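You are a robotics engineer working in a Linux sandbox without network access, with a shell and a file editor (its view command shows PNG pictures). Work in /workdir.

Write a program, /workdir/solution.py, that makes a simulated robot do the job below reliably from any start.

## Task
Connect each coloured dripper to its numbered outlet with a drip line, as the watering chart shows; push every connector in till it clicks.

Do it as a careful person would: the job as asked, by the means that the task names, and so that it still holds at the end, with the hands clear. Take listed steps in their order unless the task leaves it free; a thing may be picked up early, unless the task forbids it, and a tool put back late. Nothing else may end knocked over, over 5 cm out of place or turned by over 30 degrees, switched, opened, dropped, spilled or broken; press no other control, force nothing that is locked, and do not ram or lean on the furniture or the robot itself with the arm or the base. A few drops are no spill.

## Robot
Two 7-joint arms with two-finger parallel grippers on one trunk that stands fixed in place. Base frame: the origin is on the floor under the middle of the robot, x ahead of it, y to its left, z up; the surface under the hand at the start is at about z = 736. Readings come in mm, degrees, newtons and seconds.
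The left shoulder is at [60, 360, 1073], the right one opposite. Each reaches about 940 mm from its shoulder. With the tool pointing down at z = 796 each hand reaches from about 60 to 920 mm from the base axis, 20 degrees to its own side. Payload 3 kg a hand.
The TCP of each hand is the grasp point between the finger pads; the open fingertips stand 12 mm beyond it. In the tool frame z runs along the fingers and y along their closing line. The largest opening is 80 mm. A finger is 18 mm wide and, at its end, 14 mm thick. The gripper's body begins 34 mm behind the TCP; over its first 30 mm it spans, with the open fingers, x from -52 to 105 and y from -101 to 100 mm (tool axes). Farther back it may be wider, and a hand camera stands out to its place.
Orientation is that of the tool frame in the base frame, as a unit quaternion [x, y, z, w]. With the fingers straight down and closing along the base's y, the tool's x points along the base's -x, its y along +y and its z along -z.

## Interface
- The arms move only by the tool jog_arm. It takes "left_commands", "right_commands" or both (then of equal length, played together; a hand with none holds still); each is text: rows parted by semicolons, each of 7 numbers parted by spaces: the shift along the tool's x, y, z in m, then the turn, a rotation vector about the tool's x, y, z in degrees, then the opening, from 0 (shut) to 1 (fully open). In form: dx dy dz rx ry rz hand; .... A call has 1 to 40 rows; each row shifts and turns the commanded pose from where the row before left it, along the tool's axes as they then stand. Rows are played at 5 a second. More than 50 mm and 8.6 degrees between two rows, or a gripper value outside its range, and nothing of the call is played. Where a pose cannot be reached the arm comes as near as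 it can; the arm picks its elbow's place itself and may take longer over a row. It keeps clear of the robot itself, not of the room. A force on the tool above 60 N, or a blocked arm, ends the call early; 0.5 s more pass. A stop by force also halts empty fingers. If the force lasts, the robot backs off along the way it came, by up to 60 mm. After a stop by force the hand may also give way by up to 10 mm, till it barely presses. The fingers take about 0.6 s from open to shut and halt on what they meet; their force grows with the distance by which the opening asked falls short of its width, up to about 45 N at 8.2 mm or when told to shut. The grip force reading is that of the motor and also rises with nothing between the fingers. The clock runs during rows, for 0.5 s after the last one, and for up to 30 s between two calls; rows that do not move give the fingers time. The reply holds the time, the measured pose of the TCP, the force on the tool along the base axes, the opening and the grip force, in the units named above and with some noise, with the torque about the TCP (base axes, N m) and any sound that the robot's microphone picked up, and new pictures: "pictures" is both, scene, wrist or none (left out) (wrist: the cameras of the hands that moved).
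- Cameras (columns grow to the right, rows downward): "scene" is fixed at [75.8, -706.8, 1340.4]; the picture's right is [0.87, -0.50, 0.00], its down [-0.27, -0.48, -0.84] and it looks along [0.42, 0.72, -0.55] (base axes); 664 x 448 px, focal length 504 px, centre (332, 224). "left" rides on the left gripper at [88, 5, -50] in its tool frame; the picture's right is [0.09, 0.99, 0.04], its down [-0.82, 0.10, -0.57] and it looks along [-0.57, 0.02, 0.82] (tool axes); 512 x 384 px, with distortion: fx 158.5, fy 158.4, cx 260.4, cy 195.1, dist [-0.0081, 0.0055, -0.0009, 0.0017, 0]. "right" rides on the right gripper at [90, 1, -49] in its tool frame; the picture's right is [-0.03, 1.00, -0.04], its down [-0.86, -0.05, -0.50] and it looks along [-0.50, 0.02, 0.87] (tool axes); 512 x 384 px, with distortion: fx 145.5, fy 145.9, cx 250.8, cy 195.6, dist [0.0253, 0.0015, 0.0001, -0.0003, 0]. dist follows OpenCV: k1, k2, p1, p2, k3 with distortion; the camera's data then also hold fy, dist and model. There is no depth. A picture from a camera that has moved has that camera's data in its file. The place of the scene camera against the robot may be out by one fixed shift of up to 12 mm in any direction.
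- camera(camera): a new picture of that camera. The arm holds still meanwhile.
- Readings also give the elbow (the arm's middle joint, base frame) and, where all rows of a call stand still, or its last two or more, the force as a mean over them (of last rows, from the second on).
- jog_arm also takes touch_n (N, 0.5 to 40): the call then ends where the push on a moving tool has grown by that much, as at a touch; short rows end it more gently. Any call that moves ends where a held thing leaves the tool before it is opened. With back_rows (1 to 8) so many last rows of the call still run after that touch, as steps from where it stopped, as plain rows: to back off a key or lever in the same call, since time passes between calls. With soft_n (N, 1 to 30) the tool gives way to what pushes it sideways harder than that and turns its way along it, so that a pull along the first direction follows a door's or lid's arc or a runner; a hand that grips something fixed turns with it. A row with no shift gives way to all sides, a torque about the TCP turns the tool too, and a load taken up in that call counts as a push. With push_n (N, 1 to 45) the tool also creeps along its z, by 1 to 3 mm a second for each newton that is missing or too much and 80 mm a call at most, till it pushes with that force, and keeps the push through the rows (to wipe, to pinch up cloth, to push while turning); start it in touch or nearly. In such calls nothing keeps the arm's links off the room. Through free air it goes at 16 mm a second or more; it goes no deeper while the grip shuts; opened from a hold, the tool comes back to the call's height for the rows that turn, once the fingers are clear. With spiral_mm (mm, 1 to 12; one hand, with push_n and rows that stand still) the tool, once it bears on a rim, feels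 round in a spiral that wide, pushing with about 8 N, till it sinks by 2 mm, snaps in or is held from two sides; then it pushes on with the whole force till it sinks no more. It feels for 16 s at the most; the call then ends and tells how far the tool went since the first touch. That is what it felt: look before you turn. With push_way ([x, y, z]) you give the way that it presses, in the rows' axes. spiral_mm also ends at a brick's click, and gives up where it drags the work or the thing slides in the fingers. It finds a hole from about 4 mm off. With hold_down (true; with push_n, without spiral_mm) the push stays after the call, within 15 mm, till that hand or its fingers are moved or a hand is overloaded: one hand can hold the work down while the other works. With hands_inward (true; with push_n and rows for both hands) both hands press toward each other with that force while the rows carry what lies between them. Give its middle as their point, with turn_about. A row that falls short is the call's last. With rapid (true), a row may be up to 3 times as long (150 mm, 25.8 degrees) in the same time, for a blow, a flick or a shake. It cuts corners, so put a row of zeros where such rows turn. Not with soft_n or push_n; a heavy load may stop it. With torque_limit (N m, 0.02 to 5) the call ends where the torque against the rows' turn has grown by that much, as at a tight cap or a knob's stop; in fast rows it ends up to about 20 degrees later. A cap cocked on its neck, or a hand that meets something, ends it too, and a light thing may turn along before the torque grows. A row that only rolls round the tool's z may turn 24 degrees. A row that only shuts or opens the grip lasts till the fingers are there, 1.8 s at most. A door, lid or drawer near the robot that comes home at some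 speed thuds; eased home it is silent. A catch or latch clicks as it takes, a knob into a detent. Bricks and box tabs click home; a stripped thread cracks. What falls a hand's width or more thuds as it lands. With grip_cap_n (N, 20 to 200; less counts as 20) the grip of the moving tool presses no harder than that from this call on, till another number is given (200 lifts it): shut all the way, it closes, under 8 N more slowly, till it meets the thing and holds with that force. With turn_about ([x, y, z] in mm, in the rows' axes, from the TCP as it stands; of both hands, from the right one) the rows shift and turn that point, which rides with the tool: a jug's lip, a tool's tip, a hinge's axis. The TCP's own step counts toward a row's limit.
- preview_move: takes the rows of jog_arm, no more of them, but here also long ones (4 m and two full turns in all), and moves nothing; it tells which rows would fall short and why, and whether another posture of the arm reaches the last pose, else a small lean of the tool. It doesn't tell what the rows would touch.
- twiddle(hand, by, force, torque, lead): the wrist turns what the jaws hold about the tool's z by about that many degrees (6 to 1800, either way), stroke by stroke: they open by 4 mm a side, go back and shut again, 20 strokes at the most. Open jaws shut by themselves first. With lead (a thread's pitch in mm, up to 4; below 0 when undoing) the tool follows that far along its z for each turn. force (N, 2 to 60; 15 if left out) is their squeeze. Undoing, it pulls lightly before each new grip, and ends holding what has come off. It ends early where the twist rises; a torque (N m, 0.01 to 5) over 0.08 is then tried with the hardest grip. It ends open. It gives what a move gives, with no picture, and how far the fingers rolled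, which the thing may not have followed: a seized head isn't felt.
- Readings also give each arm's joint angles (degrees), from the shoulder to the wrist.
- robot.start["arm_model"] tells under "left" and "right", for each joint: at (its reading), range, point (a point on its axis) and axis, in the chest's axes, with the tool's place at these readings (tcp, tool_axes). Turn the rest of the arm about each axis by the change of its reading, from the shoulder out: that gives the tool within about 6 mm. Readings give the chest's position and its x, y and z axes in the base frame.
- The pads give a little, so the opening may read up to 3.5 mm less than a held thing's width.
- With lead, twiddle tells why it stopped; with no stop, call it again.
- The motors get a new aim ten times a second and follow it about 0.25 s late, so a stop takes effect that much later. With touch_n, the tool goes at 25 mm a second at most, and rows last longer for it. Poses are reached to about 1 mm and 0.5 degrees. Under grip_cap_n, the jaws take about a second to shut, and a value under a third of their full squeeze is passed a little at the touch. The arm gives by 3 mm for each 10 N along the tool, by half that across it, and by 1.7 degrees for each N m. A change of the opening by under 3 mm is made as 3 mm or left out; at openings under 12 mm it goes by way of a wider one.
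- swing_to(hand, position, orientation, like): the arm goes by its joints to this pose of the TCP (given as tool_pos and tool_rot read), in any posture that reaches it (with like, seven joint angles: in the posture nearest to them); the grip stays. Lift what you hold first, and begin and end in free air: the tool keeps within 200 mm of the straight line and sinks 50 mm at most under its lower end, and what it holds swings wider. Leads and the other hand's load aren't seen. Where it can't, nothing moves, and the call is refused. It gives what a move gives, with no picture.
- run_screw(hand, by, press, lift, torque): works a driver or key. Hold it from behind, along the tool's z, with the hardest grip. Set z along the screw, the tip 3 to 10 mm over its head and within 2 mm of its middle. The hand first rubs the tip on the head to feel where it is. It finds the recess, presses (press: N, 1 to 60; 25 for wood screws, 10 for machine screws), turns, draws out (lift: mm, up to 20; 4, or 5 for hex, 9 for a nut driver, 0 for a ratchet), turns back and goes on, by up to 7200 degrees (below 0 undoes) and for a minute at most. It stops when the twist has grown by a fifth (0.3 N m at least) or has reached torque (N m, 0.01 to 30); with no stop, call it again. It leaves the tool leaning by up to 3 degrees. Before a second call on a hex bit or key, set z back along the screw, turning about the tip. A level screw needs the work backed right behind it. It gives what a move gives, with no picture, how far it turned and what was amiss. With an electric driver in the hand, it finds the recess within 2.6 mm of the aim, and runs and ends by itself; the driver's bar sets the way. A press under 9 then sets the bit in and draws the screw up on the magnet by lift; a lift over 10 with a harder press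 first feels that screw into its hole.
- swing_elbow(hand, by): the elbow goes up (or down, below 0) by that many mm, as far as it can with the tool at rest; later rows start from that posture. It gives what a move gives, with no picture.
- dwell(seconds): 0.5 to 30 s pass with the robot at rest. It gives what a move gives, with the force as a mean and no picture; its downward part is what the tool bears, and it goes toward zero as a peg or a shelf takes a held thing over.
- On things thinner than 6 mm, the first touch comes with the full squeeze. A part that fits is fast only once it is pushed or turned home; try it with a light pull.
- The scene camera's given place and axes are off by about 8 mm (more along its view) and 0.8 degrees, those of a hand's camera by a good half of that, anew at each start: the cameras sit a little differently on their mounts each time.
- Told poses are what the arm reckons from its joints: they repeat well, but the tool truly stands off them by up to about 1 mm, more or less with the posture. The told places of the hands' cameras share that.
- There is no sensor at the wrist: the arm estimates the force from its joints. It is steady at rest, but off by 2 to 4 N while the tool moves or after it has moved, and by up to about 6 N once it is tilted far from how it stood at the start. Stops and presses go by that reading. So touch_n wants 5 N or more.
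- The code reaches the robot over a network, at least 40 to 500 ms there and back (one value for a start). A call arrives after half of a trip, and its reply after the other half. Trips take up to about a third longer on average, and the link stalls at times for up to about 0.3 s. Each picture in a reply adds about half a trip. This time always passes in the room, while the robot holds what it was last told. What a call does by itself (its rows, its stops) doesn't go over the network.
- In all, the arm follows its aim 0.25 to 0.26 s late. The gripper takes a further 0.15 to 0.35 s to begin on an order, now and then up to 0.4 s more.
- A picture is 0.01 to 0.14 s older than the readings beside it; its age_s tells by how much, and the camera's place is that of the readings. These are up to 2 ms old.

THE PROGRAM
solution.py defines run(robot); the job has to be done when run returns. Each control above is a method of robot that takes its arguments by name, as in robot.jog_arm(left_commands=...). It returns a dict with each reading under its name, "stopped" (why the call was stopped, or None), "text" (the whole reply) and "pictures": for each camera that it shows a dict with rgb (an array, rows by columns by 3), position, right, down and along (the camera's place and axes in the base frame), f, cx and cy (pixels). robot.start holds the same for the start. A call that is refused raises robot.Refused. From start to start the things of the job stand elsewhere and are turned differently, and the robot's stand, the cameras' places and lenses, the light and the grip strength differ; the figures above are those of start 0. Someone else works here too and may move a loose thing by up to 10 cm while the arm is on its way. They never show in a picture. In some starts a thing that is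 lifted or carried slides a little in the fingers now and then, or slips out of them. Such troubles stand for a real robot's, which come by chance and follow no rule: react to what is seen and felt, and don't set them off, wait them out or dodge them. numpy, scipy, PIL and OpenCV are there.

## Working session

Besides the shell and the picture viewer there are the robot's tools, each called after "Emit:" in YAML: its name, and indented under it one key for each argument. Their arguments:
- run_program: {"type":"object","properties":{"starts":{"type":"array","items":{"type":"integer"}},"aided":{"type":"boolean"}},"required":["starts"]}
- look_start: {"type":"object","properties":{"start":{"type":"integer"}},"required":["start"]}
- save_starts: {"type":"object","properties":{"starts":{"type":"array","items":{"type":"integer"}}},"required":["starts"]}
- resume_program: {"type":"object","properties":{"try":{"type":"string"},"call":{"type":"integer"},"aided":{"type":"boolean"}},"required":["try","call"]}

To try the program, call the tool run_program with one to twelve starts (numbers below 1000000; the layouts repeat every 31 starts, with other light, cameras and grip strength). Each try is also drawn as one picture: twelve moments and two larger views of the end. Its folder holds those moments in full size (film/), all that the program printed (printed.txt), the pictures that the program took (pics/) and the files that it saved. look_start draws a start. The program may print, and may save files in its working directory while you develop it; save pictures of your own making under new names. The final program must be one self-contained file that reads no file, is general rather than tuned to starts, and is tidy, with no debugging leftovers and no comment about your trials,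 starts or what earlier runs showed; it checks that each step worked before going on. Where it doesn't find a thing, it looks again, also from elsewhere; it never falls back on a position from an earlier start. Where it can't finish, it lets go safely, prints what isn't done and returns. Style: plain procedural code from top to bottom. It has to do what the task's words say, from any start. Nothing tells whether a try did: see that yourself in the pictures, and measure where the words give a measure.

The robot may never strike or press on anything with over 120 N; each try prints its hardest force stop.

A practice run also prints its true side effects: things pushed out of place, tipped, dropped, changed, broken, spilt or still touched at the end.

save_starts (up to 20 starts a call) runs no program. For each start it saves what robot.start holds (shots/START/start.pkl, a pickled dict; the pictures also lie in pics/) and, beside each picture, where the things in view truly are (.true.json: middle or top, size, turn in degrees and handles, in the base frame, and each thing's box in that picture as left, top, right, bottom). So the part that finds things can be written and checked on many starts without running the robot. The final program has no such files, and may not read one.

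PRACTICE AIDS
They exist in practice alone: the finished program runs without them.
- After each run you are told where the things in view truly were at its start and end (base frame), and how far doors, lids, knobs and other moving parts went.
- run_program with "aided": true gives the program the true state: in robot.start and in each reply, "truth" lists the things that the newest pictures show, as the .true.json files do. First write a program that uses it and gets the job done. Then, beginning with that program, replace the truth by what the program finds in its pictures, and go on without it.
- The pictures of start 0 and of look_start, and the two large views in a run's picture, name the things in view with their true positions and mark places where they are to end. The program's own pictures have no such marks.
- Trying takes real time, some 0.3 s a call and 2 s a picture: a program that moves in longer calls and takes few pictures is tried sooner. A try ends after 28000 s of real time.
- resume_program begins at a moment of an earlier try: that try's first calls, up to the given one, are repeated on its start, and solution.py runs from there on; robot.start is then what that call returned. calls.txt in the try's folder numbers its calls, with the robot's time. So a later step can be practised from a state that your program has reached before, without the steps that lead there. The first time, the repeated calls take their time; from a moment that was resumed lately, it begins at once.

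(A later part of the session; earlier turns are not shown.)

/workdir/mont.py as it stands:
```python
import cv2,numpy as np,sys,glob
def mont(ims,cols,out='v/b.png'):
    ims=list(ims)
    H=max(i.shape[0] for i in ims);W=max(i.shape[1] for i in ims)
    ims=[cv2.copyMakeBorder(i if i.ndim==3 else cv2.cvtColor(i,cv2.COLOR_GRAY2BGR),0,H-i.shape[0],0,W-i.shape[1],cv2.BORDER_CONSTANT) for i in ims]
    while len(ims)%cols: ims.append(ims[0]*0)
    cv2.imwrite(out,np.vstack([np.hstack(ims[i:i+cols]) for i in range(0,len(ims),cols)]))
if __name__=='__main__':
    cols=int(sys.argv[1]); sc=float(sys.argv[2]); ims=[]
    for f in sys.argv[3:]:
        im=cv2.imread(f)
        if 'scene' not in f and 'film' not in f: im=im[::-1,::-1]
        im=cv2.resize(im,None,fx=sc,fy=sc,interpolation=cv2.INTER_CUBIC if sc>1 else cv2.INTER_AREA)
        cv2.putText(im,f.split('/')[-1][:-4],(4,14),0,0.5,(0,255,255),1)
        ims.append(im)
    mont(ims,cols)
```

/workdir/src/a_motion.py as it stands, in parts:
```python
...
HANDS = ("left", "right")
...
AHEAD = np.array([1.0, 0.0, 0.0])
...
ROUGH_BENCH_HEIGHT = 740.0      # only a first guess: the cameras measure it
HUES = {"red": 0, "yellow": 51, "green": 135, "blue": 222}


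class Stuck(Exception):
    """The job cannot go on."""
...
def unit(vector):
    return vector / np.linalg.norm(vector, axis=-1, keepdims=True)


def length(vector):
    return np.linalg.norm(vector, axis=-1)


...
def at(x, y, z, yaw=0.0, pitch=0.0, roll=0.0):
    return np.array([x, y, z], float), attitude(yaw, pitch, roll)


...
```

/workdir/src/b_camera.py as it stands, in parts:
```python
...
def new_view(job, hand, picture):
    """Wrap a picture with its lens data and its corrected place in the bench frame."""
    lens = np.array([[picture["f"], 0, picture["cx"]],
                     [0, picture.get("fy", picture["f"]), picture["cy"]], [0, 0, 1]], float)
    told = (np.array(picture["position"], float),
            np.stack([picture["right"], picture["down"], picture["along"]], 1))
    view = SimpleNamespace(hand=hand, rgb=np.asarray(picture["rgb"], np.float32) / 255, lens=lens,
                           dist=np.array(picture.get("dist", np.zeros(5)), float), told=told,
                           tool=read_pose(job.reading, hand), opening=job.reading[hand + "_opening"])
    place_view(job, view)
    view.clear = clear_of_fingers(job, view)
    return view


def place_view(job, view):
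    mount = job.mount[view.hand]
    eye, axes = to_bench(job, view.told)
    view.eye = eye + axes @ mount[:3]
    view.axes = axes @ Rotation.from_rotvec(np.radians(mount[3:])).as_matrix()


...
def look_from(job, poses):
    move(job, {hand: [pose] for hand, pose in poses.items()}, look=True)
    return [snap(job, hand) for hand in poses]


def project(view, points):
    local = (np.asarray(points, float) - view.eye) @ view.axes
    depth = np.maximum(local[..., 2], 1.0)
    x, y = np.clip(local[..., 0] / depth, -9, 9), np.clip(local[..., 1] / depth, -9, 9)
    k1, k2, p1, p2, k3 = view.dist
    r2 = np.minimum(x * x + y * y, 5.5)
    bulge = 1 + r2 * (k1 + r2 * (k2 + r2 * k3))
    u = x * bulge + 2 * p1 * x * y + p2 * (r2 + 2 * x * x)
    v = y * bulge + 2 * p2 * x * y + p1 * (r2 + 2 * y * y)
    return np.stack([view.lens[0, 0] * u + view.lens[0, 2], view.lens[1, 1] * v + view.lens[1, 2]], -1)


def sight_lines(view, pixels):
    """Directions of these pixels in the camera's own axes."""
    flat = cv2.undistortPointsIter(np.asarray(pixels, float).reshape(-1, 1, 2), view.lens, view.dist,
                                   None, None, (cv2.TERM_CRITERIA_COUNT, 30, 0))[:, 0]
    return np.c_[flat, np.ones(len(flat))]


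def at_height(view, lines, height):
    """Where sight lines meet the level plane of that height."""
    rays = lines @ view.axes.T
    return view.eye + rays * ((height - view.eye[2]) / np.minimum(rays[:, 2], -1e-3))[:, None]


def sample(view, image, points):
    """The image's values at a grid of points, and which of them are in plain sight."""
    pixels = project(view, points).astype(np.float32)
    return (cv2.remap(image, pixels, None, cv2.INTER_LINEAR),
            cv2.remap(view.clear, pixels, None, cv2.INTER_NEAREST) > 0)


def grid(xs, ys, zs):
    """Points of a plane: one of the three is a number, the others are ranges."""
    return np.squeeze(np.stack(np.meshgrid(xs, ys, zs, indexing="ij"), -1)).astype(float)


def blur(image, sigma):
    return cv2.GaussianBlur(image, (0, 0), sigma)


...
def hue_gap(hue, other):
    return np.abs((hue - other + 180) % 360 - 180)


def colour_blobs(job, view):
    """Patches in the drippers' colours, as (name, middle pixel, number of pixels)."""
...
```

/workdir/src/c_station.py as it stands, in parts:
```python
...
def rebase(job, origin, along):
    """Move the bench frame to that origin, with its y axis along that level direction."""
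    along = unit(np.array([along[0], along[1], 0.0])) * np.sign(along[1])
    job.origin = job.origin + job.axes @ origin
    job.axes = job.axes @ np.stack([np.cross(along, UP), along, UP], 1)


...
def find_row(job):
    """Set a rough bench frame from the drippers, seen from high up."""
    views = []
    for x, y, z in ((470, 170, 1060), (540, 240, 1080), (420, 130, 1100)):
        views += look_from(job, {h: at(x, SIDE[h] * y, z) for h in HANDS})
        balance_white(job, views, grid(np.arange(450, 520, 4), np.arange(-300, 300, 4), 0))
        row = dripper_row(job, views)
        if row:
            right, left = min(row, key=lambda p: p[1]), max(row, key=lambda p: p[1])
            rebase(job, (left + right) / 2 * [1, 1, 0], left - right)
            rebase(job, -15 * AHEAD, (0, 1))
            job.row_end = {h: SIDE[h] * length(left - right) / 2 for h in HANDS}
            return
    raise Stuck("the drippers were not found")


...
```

```bash
cd /workdir && cat > off.py <<'EOF'
import pickle,glob,sys,os
import numpy as np, cv2
from types import SimpleNamespace
np.set_printoptions(precision=1,suppress=True,linewidth=200)
SRC=[f for f in sorted(glob.glob('src/[a-y]_*.py'))]
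for f in SRC: exec(compile(open(f).read(),f,'exec'),globals())
def trace(*a): print(*a)
def mark(*a): pass
from mont import mont
def load(folder,frame='survey'):
    log=pickle.load(open(folder+'/log.pkl','rb'))
    marks={}
    for k,r in log:
        if k=='mark': marks[r[0]]=r[1]
    job=SimpleNamespace(**marks[frame])
    groups={};cur=[];truth={}
    n=-1
    for k,r in log:
        if k=='mark': groups.setdefault(r[0],[]).extend(cur);cur=[];continue
        n+=1
        if 'left_tool_pos' in r: job.reading=r
        for c,p in r['pictures'].items():
            if c=='scene': continue
            v=new_view(job,c,dict(p,rgb=cv2.imdecode(p['rgb'],1))); v.call=n; v.truth=r.get('truth'); v.reading=job.reading; cur.append(v)
    groups['end']=cur
    return job,groups,log
def bgr(x): return (np.clip(x,0,1)*255).astype(np.uint8)[...,::-1].copy()
EOF
cat > t1.py <<'EOF'
from off import *
job,g,log=load('runs/009_start4')
print({k:len(v) for k,v in g.items()})
print(g['survey'][0].truth)
ims=[bgr(v.rgb[::-1,::-1]) for v in g['ports'][:8]+g['chart'][:1]]
mont(ims,3)
EOF
python3 t1.py | cut -c1-3000
```

```text
{'row': 4, 'calib': 14, 'ports': 8, 'chart': 4, 'survey': 4, 'end': 0}
[{'name': 'drip line', 'centre': [298.0, 131.0, 747.0], 'corners': [[259.0, 372.0, 751.0], [414.0, -74.0, 752.0], [414.0, -74.0, 752.0], [259.0, 372.0, 751.0]], 'top_z': 752.0}, {'name': 'line connector', 'centre': [257.0, 393.0, 751.0], 'size': [16.0, 16.0, 45.0], 'yaw': -174.0, 'tilt': 90, 'foot_top_z': [742.0, 760.0]}, {'name': 'line connector', 'centre': [431.0, -85.0, 752.0], 'size': [16.0, 16.0, 45.0], 'yaw': 39.0, 'tilt': 87, 'foot_top_z': [741.0, 762.0]}, {'name': 'drip line', 'centre': [313.0, 17.0, 746.0], 'corners': [[299.0, -231.0, 751.0], [299.0, -231.0, 751.0], [307.0, 266.0, 751.0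], [307.0, 266.0, 751.0]], 'top_z': 751.0}, {'name': 'line connector', 'centre': [307.0, 287.0, 751.0], 'size': [16.0, 16.0, 45.0], 'yaw': -1.0, 'tilt': 90, 'foot_top_z': [742.0, 760.0]}, {'name': 'line connector', 'centre': [298.0, -252.0, 751.0], 'size': [16.0, 16.0, 45.0], 'yaw': 178.0, 'tilt': 90, 'foot_top_z': [742.0, 760.0]}, {'name': 'drip line', 'centre': [470.0, 159.0, 746.0], 'corners': [[421.0, 396.0, 751.0], [474.0, -87.0, 751.0], [474.0, -87.0, 751.0], [421.0, 396.0, 751.0]], 'top_z': 751.0}, {'name': 'line connector', 'centre': [410.0, 413.0, 751.0], 'size': [16.0, 16.0, 45.0], 'yaw': 35.0, 'tilt': 90, 'foot_top_z': [742.0, 760.0]}, {'name': 'line connector', 'centre': [482.0, -107.0, 751.0], 'size': [16.0, 16.0, 45.0], 'yaw': -160.0, 'tilt': 90, 'foot_top_z': [742.0, 760.0]}, {'name': 'drip line', 'centre': [446.0, -42.0, 746.0], 'corners': [[439.0, -292.0, 751.0], [439.0, -292.0, 751.0], [448.0, 208.0, 751.0], [448.0, 208.0, 751.0]], 'top_z': 751.0}, {'name': 'line connector', 'centre': [448.0, 228.0, 751.0], 'size': [16.0, 16.0, 45.0], 'yaw': 0.0, 'tilt': 90, 'foot_top_z': [742.0, 760.0]}, {'name': 'line connector', 'centre': [438.0, -313.0, 751.0], 'size': [16.0, 16.0, 45.0], 'yaw': 178.0, 'tilt': 90, 'foot_top_z': [742.0, 760.0]}, {'name': 'drip line', 'centre': [380.0, -2.0, 747.0], 'corners': [[357.0, 218.0, 747.0], [486.0, -217.0, 752.0], [486.0, -217.0, 752.0], [370.0, 234.0, 751.0]], 'top_z': 752.0}, {'name': 'line connector', 'centre': [384.0, 249.0, 751.0], 'size': [16.0, 16.0, 45.0], 'yaw': -43.0, 'tilt': 90, 'foot_top_z': [741.0, 762.0]}, {'name': 'line connector', 'centre': [503.0, -229.0, 752.0], 'size': [16.0, 16.0, 45.0], 'yaw': -121.0, 'tilt': 87, 'foot_top_z': [740.0, 763.0]}, {'name': 'potted aster', 'centre': [627.0, -182.0, 845.0], 'size':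 [92.0, 90.0, 204.0], 'yaw': -133.0, 'tilt': 0, 'foot_top_z': [743.0, 947.0]}]
```

View /workdir/v/b.png

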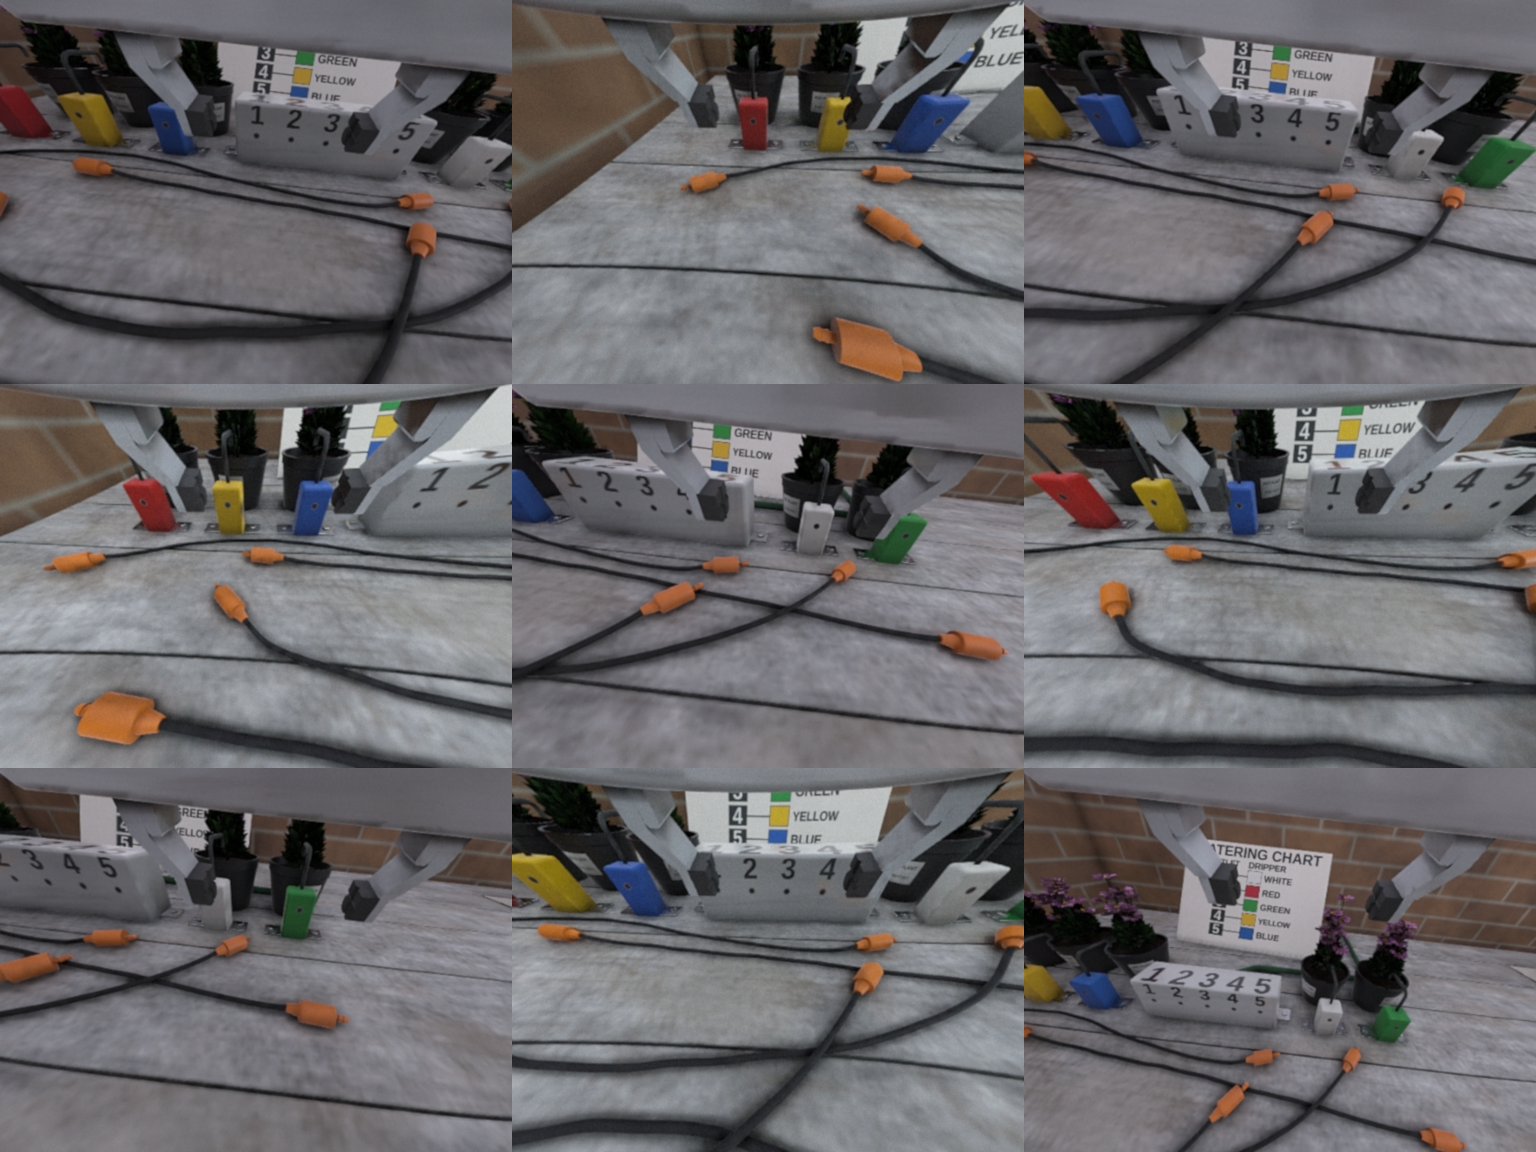

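```bash
cd /workdir && cat > t1.py <<'EOF'
from off import *
ims=[]
for s in (4,19):
    job,g,log=load(f'runs/009_start{s}')
    for v in g['ports']:
        P=grid(0,np.arange(380,-380,-0.5),np.arange(70,10,-0.5)).transpose(1,0,2)
        im,ok=sample(v,v.rgb,P)
        im[~ok]*=0.5
        ims.append(bgr(im))
mont(ims[:12],1)
EOF
python3 t1.py | cut -c1-3000
```

```text
(no output)
```

View /workdir/v/b.png

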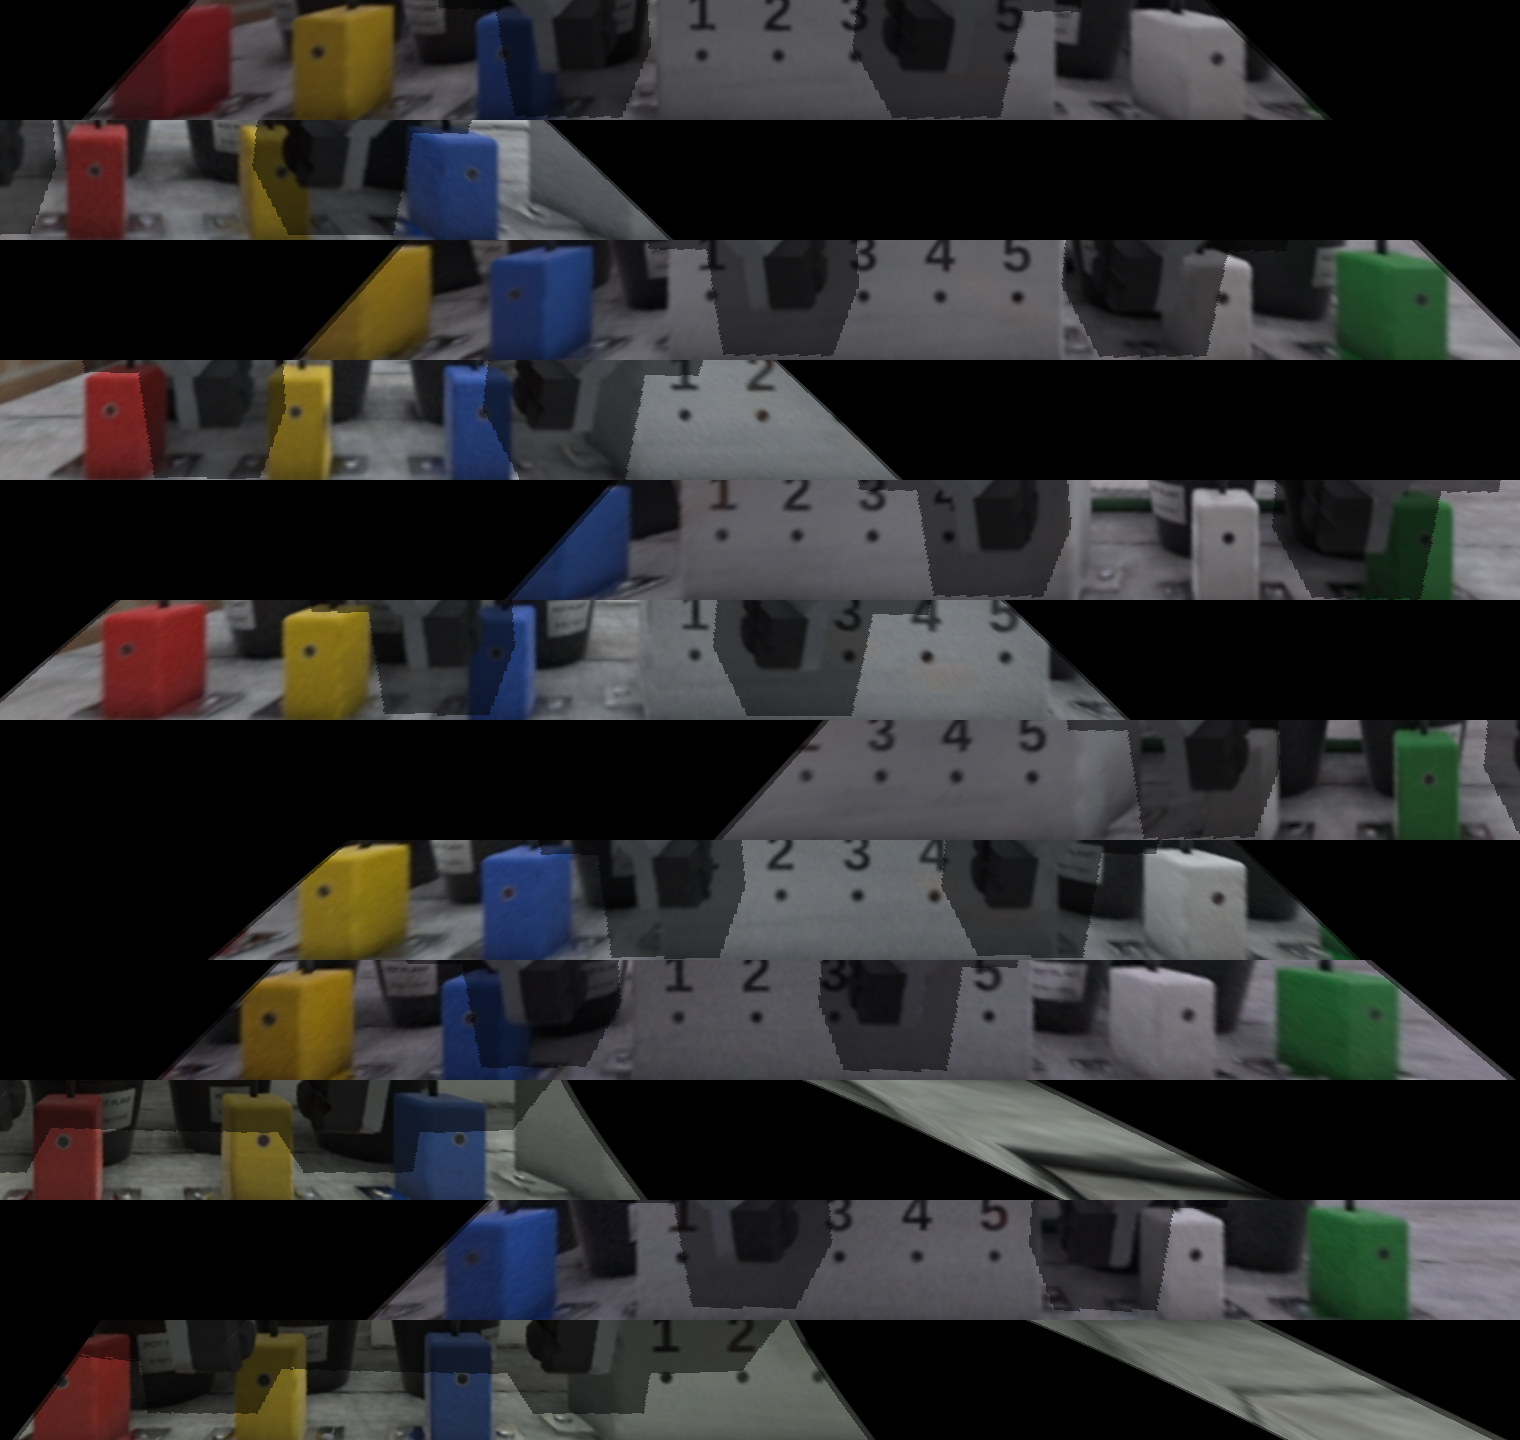

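```bash
cd /workdir && python3 - <<'EOF'
s=open('src/b_camera.py').read()
old=s[s.index("def project(view, points):"):s.index("def sight_lines")]
new='''def project(view, points):
    """Pixels of these points; those outside the lens's field land far off the picture."""
    local = (np.asarray(points, float) - view.eye) @ view.axes
    depth = np.maximum(local[..., 2], 1.0)
    x, y = local[..., 0] / depth, local[..., 1] / depth
    k1, k2, p1, p2, k3 = view.dist
    r2 = x * x + y * y
    bulge = 1 + r2 * (k1 + r2 * (k2 + r2 * k3))
    u = np.where(r2 < 6, x * bulge + 2 * p1 * x * y + p2 * (r2 + 2 * x * x), np.clip(x, -9, 9))
    v = np.where(r2 < 6, y * bulge + 2 * p2 * x * y + p1 * (r2 + 2 * y * y), np.clip(y, -9, 9))
    return np.stack([view.lens[0, 0] * u + view.lens[0, 2], view.lens[1, 1] * v + view.lens[1, 2]], -1)


'''
s=s.replace(old,new)
s=s.replace('''def at_height(view, lines, height):''','''def meeting_point(eyes, rays):
    """The point nearest to all these rays, and its largest distance from one of them."""
    across = np.eye(3) - unit(rays)[:, :, None] * unit(rays)[:, None, :]
    point = np.linalg.lstsq(across.sum(0), np.einsum("nij,nj->i", across, eyes), rcond=None)[0]
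    return point, length(np.einsum("nij,nj->ni", across, point - eyes)).max()


def at_height(view, lines, height):''')
open('src/b_camera.py','w').write(s)
s=open('src/c_station.py').read()
s=s.replace("rebase(job, -15 * AHEAD, (0, 1))","rebase(job, -8 * AHEAD, (0, 1))")
s+='''def dark_spots(job, view):
    """Small round dark spots near the plane of the ports, as (eye, ray, colour around)."""
    points = grid(0, view.eye[1] + np.arange(-190, 190, 0.5), np.arange(15, 65, 0.5))
    colours, _ = sample(view, view.rgb * job.gain[view.hand].astype(np.float32), points)
    bright = blur(colours.max(2), 2)
    ring = [(int(11 * np.cos(a)), int(11 * np.sin(a))) for a in np.arange(16) * np.pi / 8]
    around = np.min([np.roll(bright, shift, (0, 1)) for shift in ring], 0)
    pit = blur(bright, 7) - blur(bright, 2.5)
    spots = []
    for r, c in np.argwhere((pit == cv2.dilate(pit, np.ones((9, 9)))) & (bright < 0.82 * around - 0.01)):
        if 12 < r < pit.shape[0] - 12 and 12 < c < pit.shape[1] - 12:
            colour = np.median([colours[r + i, c + j] for i, j in ring], 0)
            spots.append((view.eye, points[r, c] - view.eye, colour))
    return spots


def holes_in_row(job, views):
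    """Places and surrounding colours of the holes that lie in one level row, left to right."""
    def on_plane(plane):
        normal = np.array([1.0, -plane[1] / 300, 0.0])
        return eyes + rays * ((plane[0] - eyes @ normal) / (rays @ normal))[:, None]

    def gaps(plane):
        points = on_plane(plane)
        return points[:, None] - points

    spots = [spot for view in views for spot in dark_spots(job, view)]
    if len(spots) < 10:
        return []
    eyes, rays, colours = map(np.array, zip(*spots))
    plane = max(itertools.product(np.arange(-25.0, 26), np.arange(-16.0, 17)),
                key=lambda p: np.exp(-(length(gaps(p)) / 2) ** 2).sum())
    same = length(gaps(plane)) < 4
    plane = least_squares(lambda p: gaps(p)[same].ravel(), plane, loss="cauchy").x
    points = on_plane(plane)
    level = np.abs(points[:, 2] - np.median(points[same.sum(1) > 1, 2])) < 2.5
    holes = []
    for k in np.argsort(-points[:, 1]):
        group = same[k] & level
        if group.sum() > 1:
            weights = unit(rays[group])[:, 0] ** 4
            holes.append((np.average(points[group], 0, weights), np.median(colours[group], 0)))
            level &= ~group
    return holes


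def colour_name(rgb):
    hue, saturation, _ = cv2.cvtColor(np.float32([[rgb]]), cv2.COLOR_RGB2HSV)[0, 0]
    return "white" if saturation < 0.3 else min(HUES, key=lambda name: hue_gap(hue, HUES[name]))


def name_ports(holes):
    """Outlets are five evenly spaced holes on grey, the others are drippers; None if not so."""
    names = [colour_name(colour) for _, colour in holes]
    for first in range(len(holes) - len(COLOURS) + 1):
        run = slice(first, first + len(COLOURS))
        if set(names[run]) == {"white"} and np.ptp(np.diff([p[1] for p, _ in holes[run]])) < 4:
            names[run] = range(1, len(COLOURS) + 1)
            if len(set(names)) == len(names) == 2 * len(COLOURS):
                return {name: place for name, (place, _) in zip(names, holes)}
    return None


def find_ports(job):
    """Pass along the row, find its ten holes and set the final bench frame by them."""
    left, right = job.row_end["left"], job.row_end["right"]
    views = []
    for shift, height in ((0, 90), (-35, 100), (20, 82)):
        for k in range(5):
            views += look_from(job, {"left": at(-60, left - 10 + shift - 85 * k, height, 0, 24),
                                     "right": at(-60, right + shift + 80 * (4 - k), height, 0, 24)})
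        ports = name_ports(holes_in_row(job, views))
        if ports:
            places = {name: job.origin + job.axes @ place for name, place in ports.items()}
            row = list(ports.values())
            rebase(job, ports[3] * [1, 1, 0], row[0] - row[-1])
            job.ports = {name: (place - job.origin) @ job.axes for name, place in places.items()}
            return
    raise Stuck("the outlets and the drippers' holes were not found")


def swatch_column(job, views):
    """Places of the chart's four coloured swatches, which stand one above the other."""
    seen = {name: [] for name in HUES}
    for view in views:
        for name, pixel, _ in colour_blobs(job, view):
            seen[name].append((view.eye, view.axes @ sight_lines(view, pixel)[0]))
    spots = []
    for name, sightings in seen.items():
        for pair in itertools.combinations(sightings, 2):
            point, miss = meeting_point(*map(np.array, zip(*pair)))
            if miss < 2.5 and 120 < point[0] < 400 and abs(point[1]) < 250 and 35 < point[2] < 350:
                spots.append((name, point))
    columns = [[(n, p) for n, p in spots if abs(p[1] - seed[1]) < 6] for _, seed in spots]
    column = max(columns, key=lambda c: (len({n for n, _ in c}), len(c)), default=[])
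    return {name: np.median([p for n, p in column if n == name], 0) for name in {n for n, _ in column}}


def chart_rows(views, swatches):
    """The outlet of each colour. Each row begins with a dark number tile; white has the row left over."""
    if len(swatches) < len(HUES):
        return None
    names = sorted(swatches, key=lambda name: -swatches[name][2])
    places = np.array([swatches[name] for name in names])
    drops = places[0, 2] - places[:, 2]
    rows = np.round(drops / np.median(np.diff(drops))).astype(int)
    step = (places[-1] - places[0]) / rows[-1]
    if len(set(rows)) < len(rows) or rows[-1] >= len(COLOURS) or np.abs(drops / step[2] + rows).max() > 0.25:
        return None

    def darkest_tile(row):
        across, down = np.meshgrid(np.arange(0.8, 3, 0.04), np.arange(-0.28, 0.29, 0.04))
        points = places[0] + (row + down[..., None]) * step + across[..., None] * [0, length(step), 0]
        shades = []
        for view in views:
            grey, ok = sample(view, view.rgb.mean(2), points)
            if ok.all():
                shades.append(cv2.blur(grey.mean(0), (1, 15)).min() / np.percentile(grey, 90))
        return np.median(shades) if shades else np.nan

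    numbered = [row for row in range(rows[-1] + 1 - len(COLOURS), len(COLOURS)) if darkest_tile(row) < 0.6]
    trace("tiles", [darkest_tile(row) for row in range(-2, 6)], rows, step)
    if len(numbered) != len(COLOURS) or not set(rows) < set(numbered):
        return None
    coloured = dict(zip(rows, names))
    return {coloured.get(row, "white"): number for number, row in enumerate(numbered, 1)}


def read_chart(job):
    views = []
    for height, pitch in ((230, 24), (270, 18), (200, 27)):
        for left, right in ((170, -130), (30, -270), (270, -30)):
            views += look_from(job, {"left": at(-60, left, height, 0, pitch),
                                     "right": at(-60, right, height, 0, pitch)})
        job.chart = chart_rows(views, swatch_column(job, views))
        if job.chart:
            return
    raise Stuck("the watering chart could not be read")


'''
open('src/c_station.py','w').write(s)
s=open('src/a_motion.py').read()
s=s.replace('''"blue": 222}
''','''"blue": 222}
COLOURS = (*HUES, "white")
''')
open('src/a_motion.py','w').write(s)
EOF
cat > t1.py <<'EOF'
from off import *
import time
for s in (4,5,8,9,13,19,20,5000):
    job,g,log=load(f'runs/009_start{s}')
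    t=time.time()
    holes=holes_in_row(job,g['ports'])
    ports=name_ports(holes)
    print(s,len(holes),round(time.time()-t,2),len(g['row']))
    if not ports: print([(h[0],colour_name(h[1])) for h in holes]); continue
    print(' '.join(f'{k}:{v}' for k,v in ports.items()))
    places = {name: job.origin + job.axes @ place for name, place in ports.items()}
    row = list(ports.values())
    rebase(job, ports[3] * [1, 1, 0], row[0] - row[-1])
    for v in g['chart']: place_view(job,v)
    sw=swatch_column(job,g['chart']); print(sw)
    print(chart_rows(g['chart'],sw))
EOF
python3 t1.py | sed 's/np.float32//g; s/np.float64//g; s/array//g' | cut -c1-400
```

```text
4 10 0.18 4
red:[ 12.6 334.4  39.8] yellow:[ 11.3 234.7  39.5] blue:[ 10.  135.   39.3] 1:[ 8.6 30.2 38.9] 2:[ 8.1 -9.5 39.1] 3:[  7.6 -49.8  39. ] 4:[  7.  -89.7  38.8] 5:[   6.5 -129.8   38.7] white:[   5.1 -235.1   38.8] green:[   3.8 -335.5   38.9]
{'green': ([285.1,   8.5, 110. ]), 'red': ([305.7,   6.6, 142.8]), 'blue': ([247.4,  12. ,  43.4]), 'yellow': ([266.6,  10.3,  76.8])}
tiles [(0.8412362), (0.5457454), (0.54671216), (0.5405136), (0.5719682), (0.5560725), (0.6947377), (0.5408698)] [0 1 2 3] [-19.4   1.8 -33.2]
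{'white': 1, 'red': 2, 'green': 3, 'yellow': 4, 'blue': 5}
5 10 0.16 4
red:[  5.3 338.3  39.1] yellow:[  4.7 238.2  39.5] blue:[  4.1 138.2  39.2] 1:[ 3.6 33.3 39.3] 2:[ 3.3 -6.5 39.4] 3:[  3.1 -46.5  39.3] 4:[  2.9 -86.4  39.4] 5:[   2.7 -126.2   39.4] white:[   2.1 -230.8   39.3] green:[   1.5 -330.7   39.4]
{'green': ([258.6, -26.8, 110. ]), 'red': ([277.9, -29. , 142.8]), 'blue': ([221.2, -22.5,  44.8]), 'yellow': ([240.6, -24.8,  77.5])}
tiles [nan, (0.5444808), (0.54960513), (0.5203569), (0.5550568), (0.5492058), (0.7066015), (0.9265475)] [0 1 2 3] [-18.9   2.2 -32.7]
{'white': 1, 'red': 2, 'green': 3, 'yellow': 4, 'blue': 5}
8 10 0.17 4
red:[  0.6 330.1  40.6] yellow:[ -0.  231.3  40.5] blue:[ -0.7 131.9  40.1] 1:[-1.3 27.5 40.4] 2:[ -1.6 -11.9  40.5] 3:[ -1.9 -51.9  40.4] 4:[ -2.1 -91.9  40.4] 5:[  -2.4 -130.6   41. ] white:[  -3.1 -235.2   41. ] green:[  -3.7 -335.2   40.6]
{'green': ([282. ,  16.2, 121.8]), 'red': ([300. ,  16.4, 161. ]), 'blue': ([224.7,  14.9,  51.9]), 'yellow': ([245.2,  15.3,  89. ])}
tiles [nan, (0.526524), nan, nan, nan, (0.5485456), (0.42540553), (0.562282)] [0 1 2 3] [-25.1  -0.5 -36.4]
None
9 10 0.17 4
red:[ -4.4 331.2  39.4] yellow:[ -2.8 231.3  39.8] blue:[ -1.2 131.1  39.6] 1:[ 0.5 25.7 39.2] 2:[  1.1 -14.4  39.2] 3:[  1.8 -54.4  39.2] 4:[  2.4 -94.6  39.2] 5:[   3.1 -135.3   38.9] white:[   4.7 -240.7   38.8] green:[   6.3 -340.9   38.6]
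{'green': ([259.8,  25.2, 115. ]), 'red': ([279.9,  24.9, 149.4]), 'blue': ([219.4,  25.7,  45.6]), 'yellow': ([239.5,  25.4,  80.3])}
tiles [(0.8300637), (0.5278958), (0.5087562), (0.50137246), (0.49082595), (0.49371928), (0.45759365), (0.5698248)] [0 1 2 3] [-20.2   0.3 -34.6]
None
13 10 0.18 4
red:[ 10.7 338.7  39.5] yellow:[ 10.5 238.7  39.5] blue:[ 10.3 138.7  39.6] 1:[10.  34.  39.7] 2:[ 9.9 -6.3 39.8] 3:[  9.9 -46.2  39.7] 4:[  9.8 -85.6  39.6] 5:[   9.7 -125.6   39.7] white:[   9.5 -230.7   40. ] green:[   9.3 -330.6   40.1]
{'green': ([277.8, -56.1, 118.2]), 'red': ([298. , -55. , 153.5]), 'blue': ([236.9, -58.9,  47.7]), 'yellow': ([257.1, -57.7,  83.1])}
tiles [(0.78924376), (0.48445305), (0.48407716), (0.458709), (0.48020363), (0.5313848), (0.88485426), (0.8939067)] [0 1 2 3] [-20.4  -1.3 -35.3]
{'white': 1, 'red': 2, 'green': 3, 'yellow': 4, 'blue': 5}
19 9 0.19 4
[(([  1.9, 248.3,  39.3]), 'yellow'), (([  3.4, 148.1,  39.4]), 'blue'), (([ 4.9, 42.7, 39.6]), 'white'), (([ 5.5,  2.6, 39.6]), 'white'), (([  6.1, -37.6,  39.4]), 'white'), (([  6.7, -77.2,  39.6]), 'white'), (([   7.3, -117.6,   39.5]), 'white'), (([   8.9, -222.9,   39.6]), 'white'), (([  10.3, -322.7,   39.4]), 'green')]
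20 10 0.2 4
red:[  2.3 346.4  38.5] yellow:[  3.  246.6  38.3] blue:[  3.8 146.3  38.5] 1:[ 4.6 41.1 38.7] 2:[ 4.9  1.3 38.6] 3:[  5.2 -38.8  38.9] 4:[  5.5 -78.7  38.8] 5:[   5.8 -119.1   39.1] white:[   6.6 -224.1   39.2] green:[   7.3 -324.2   38.9]
{'green': ([280.2, -31.1, 123.5]), 'red': ([302. , -30.9, 161. ]), 'blue': ([237.5, -32.8,  48.8]), 'yellow': ([259. , -31.7,  86. ])}
tiles [(0.83260167), (0.5060224), (0.5314437), (0.5053625), (0.5342984), (0.52120143), (0.8735657), (0.83307695)] [0 1 2 3] [-21.5  -0.6 -37.4]
{'white': 1, 'red': 2, 'green': 3, 'yellow': 4, 'blue': 5}
5000 10 0.16 4
red:[  7.3 332.5  40.2] yellow:[  8.5 232.9  40.1] blue:[  9.7 133.2  40.2] 1:[10.9 29.1 40.4] 2:[ 11.4 -11.   40.2] 3:[ 11.9 -50.8  40.4] 4:[ 12.4 -91.4  40. ] 5:[  12.8 -130.4   40.6] white:[  14.1 -235.5   40.3] green:[  15.3 -335.9   40.5]
{'green': ([257.4,  27.2, 117.5]), 'red': ([279.6,  26.9, 150.8]), 'blue': ([218.6,  27.4,  48. ]), 'yellow': ([238.3,  27.1,  82.7])}
tiles [(0.80443627), (0.49752977), (0.50537205), (0.42372987), (0.4952156), (0.4030527), (0.4441249), (0.5595472)] [0 1 2 3] [-20.3   0.2 -34.2]
None
```

```bash
cd /workdir && cat > t1.py <<'EOF'
from off import *
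import time
ims=[]
for s in (4,8,9,5000):
    job,g,log=load(f'runs/009_start{s}')
    holes=holes_in_row(job,g['ports'])
    ports=name_ports(holes)
    row = list(ports.values())
    rebase(job, ports[3] * [1, 1, 0], row[0] - row[-1])
    for v in g['chart']: place_view(job,v)
    sw=swatch_column(job,g['chart'])
    step=(sw['blue']-sw['red'])/3
    a,d=np.meshgrid(np.arange(4,-3,-0.025),np.arange(-3,5,0.025))
    P=sw['red']+d[...,None]*step+a[...,None]*[0,length(step),0]
    for v in g['chart']:
        im,ok=sample(v,v.rgb,P); im[~ok]*=0.6; ims.append(bgr(im))
mont(ims,4)
EOF
python3 t1.py
```

```text
(no output)
```

View /workdir/v/b.png

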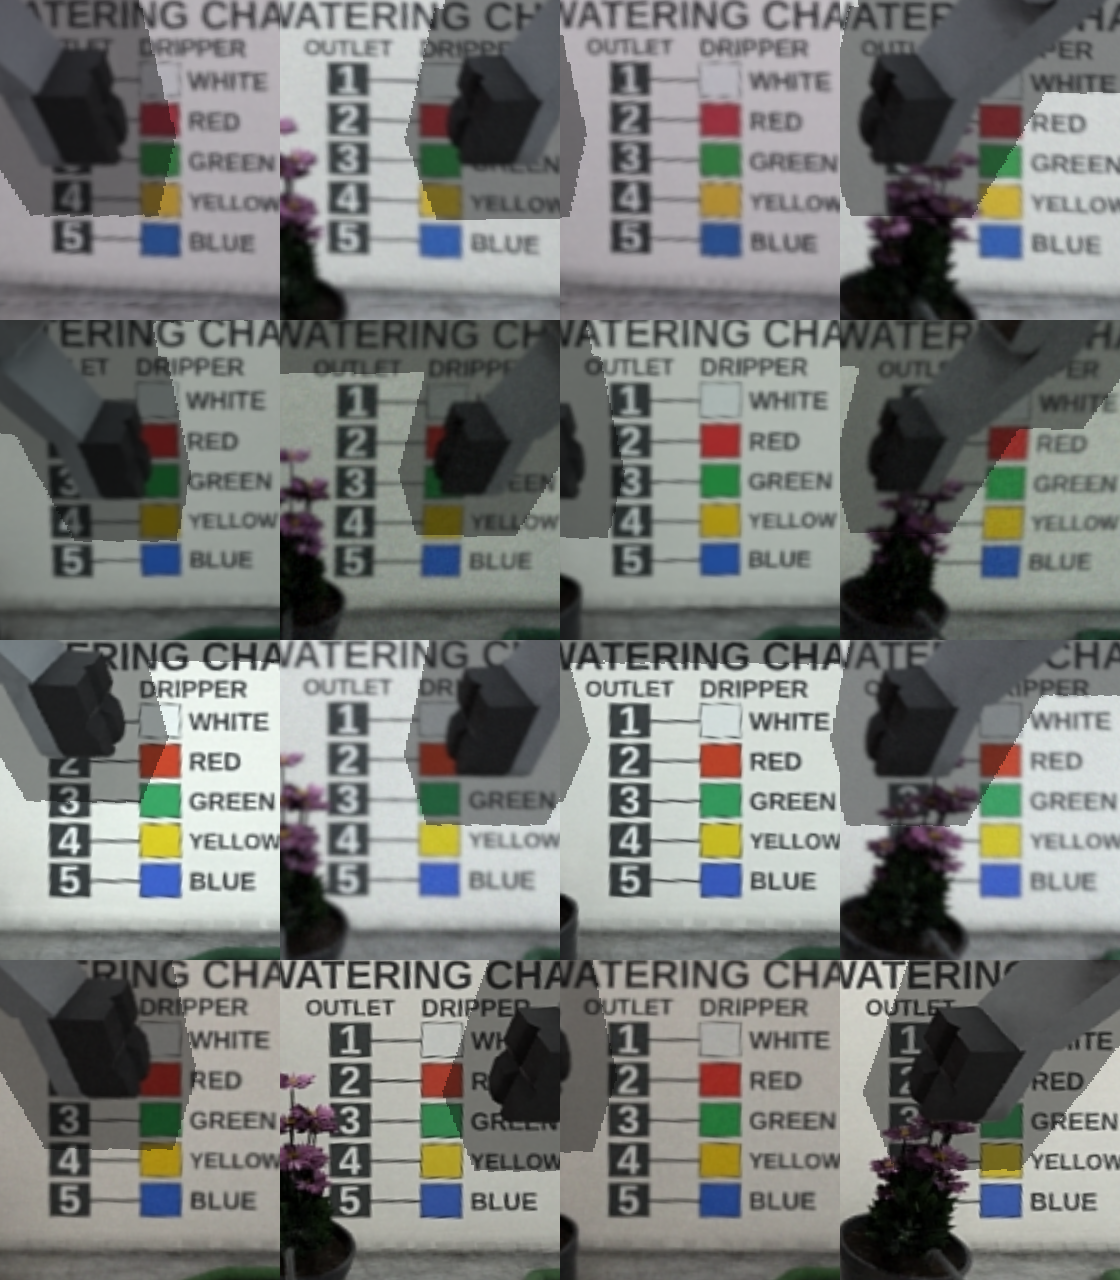

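```bash
cd /workdir && python3 - <<'EOF'
s=open('src/c_station.py').read()
s=s[:s.index("def chart_rows")]
s+='''def chart_rows(views, swatches):
    """The outlet of each colour; white has the free row that also begins with a number tile."""
    def row_start(row):
        across, down = np.meshgrid(np.arange(0.8, 3.2, 0.05), np.arange(-0.35, 0.36, 0.05))
        points = places[0] + (row + down[..., None]) * step + across[..., None] * [0, length(step), 0]
        strips = [sample(view, view.rgb.mean(2), points) for view in views]
        return sum(grey * ok for grey, ok in strips).sum(0) / (sum(ok for _, ok in strips).sum(0) + 1e-9)

    if len(swatches) < len(HUES):
        return None
    names = sorted(swatches, key=lambda name: -swatches[name][2])
    places = np.array([swatches[name] for name in names])
    drops = places[0, 2] - places[:, 2]
    rows = list(np.round(drops / np.median(np.diff(drops))).astype(int))
    step = (places[-1] - places[0]) / rows[-1]
    if len(set(rows)) < len(rows) or rows[-1] >= len(COLOURS) or np.abs(drops / step[2] + rows).max() > 0.25:
        return None
    usual = np.mean([row_start(row) for row in rows], 0)
    unlike = {row: np.abs(row_start(row) - usual).mean() / usual.mean()
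              for row in range(rows[-1] + 1 - len(COLOURS), len(COLOURS)) if row not in rows}
    trace("chart", unlike, rows, step)
    white = min(unlike, key=unlike.get)
    order = sorted(zip(rows + [white], names + ["white"]))
    return {name: number for number, (_, name) in enumerate(order, 1)} if unlike[white] < 0.15 else None


def read_chart(job):
    views = []
    for height, pitch in ((230, 22), (270, 18), (200, 26)):
        for ys in ((130, -130), (40, -220), (220, -40)):
            views += look_from(job, {h: at(-60, y, height, -y / 6, pitch) for h, y in zip(HANDS, ys)})
        facing = [view for view in views if abs(view.eye[1]) < 200]
        job.chart = chart_rows(facing, swatch_column(job, facing))
        if job.chart:
            return
    raise Stuck("the watering chart could not be read")


'''
open('src/c_station.py','w').write(s)
EOF
cat > t1.py <<'EOF'
from off import *
import time
for s in (4,5,8,9,13,20,5000):
    job,g,log=load(f'runs/009_start{s}')
    holes=holes_in_row(job,g['ports'])
    ports=name_ports(holes)
    row = list(ports.values())
    rebase(job, ports[3] * [1, 1, 0], row[0] - row[-1])
    for v in g['chart']: place_view(job,v)
    sw=swatch_column(job,g['chart'])
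    print(chart_rows(g['chart'][2:3],sw))
ims=[]
for s in (5,13,20):
    job,g,log=load(f'runs/009_start{s}')
    ims+=[bgr(v.rgb[::-1,::-1]) for v in g['survey'][:3]]
mont(ims,3)
EOF
python3 t1.py | sed 's/np.float32//g; s/np.float64//g; s/array//g; s/np.int64//g' | cut -c1-400
```

```text
chart {-1: (0.07049345878275065), 4: (0.2490093349786915)} [(0), (1), (2), (3)] [-19.4   1.8 -33.2]
{'white': 1, 'red': 2, 'green': 3, 'yellow': 4, 'blue': 5}
chart {-1: (0.0834351041034062), 4: (0.2823677003281839)} [(0), (1), (2), (3)] [-18.9   2.2 -32.7]
{'white': 1, 'red': 2, 'green': 3, 'yellow': 4, 'blue': 5}
chart {-1: (0.17561913107787142), 4: (0.43511999152516695)} [(0), (1), (2), (3)] [-25.1  -0.5 -36.4]
None
chart {-1: (0.08632176325747823), 4: (0.29873959997147514)} [(0), (1), (2), (3)] [-20.2   0.3 -34.6]
{'white': 1, 'red': 2, 'green': 3, 'yellow': 4, 'blue': 5}
chart {-1: (0.08330365650959523), 4: (0.29878733207196256)} [(0), (1), (2), (3)] [-20.4  -1.3 -35.3]
{'white': 1, 'red': 2, 'green': 3, 'yellow': 4, 'blue': 5}
chart {-1: (0.07187173846694438), 4: (0.27504024906144736)} [(0), (1), (2), (3)] [-21.5  -0.6 -37.4]
{'white': 1, 'red': 2, 'green': 3, 'yellow': 4, 'blue': 5}
chart {-1: (0.2331450980251962), 4: (0.3041912783141778)} [(0), (1), (2), (3)] [-20.3   0.2 -34.2]
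None
```

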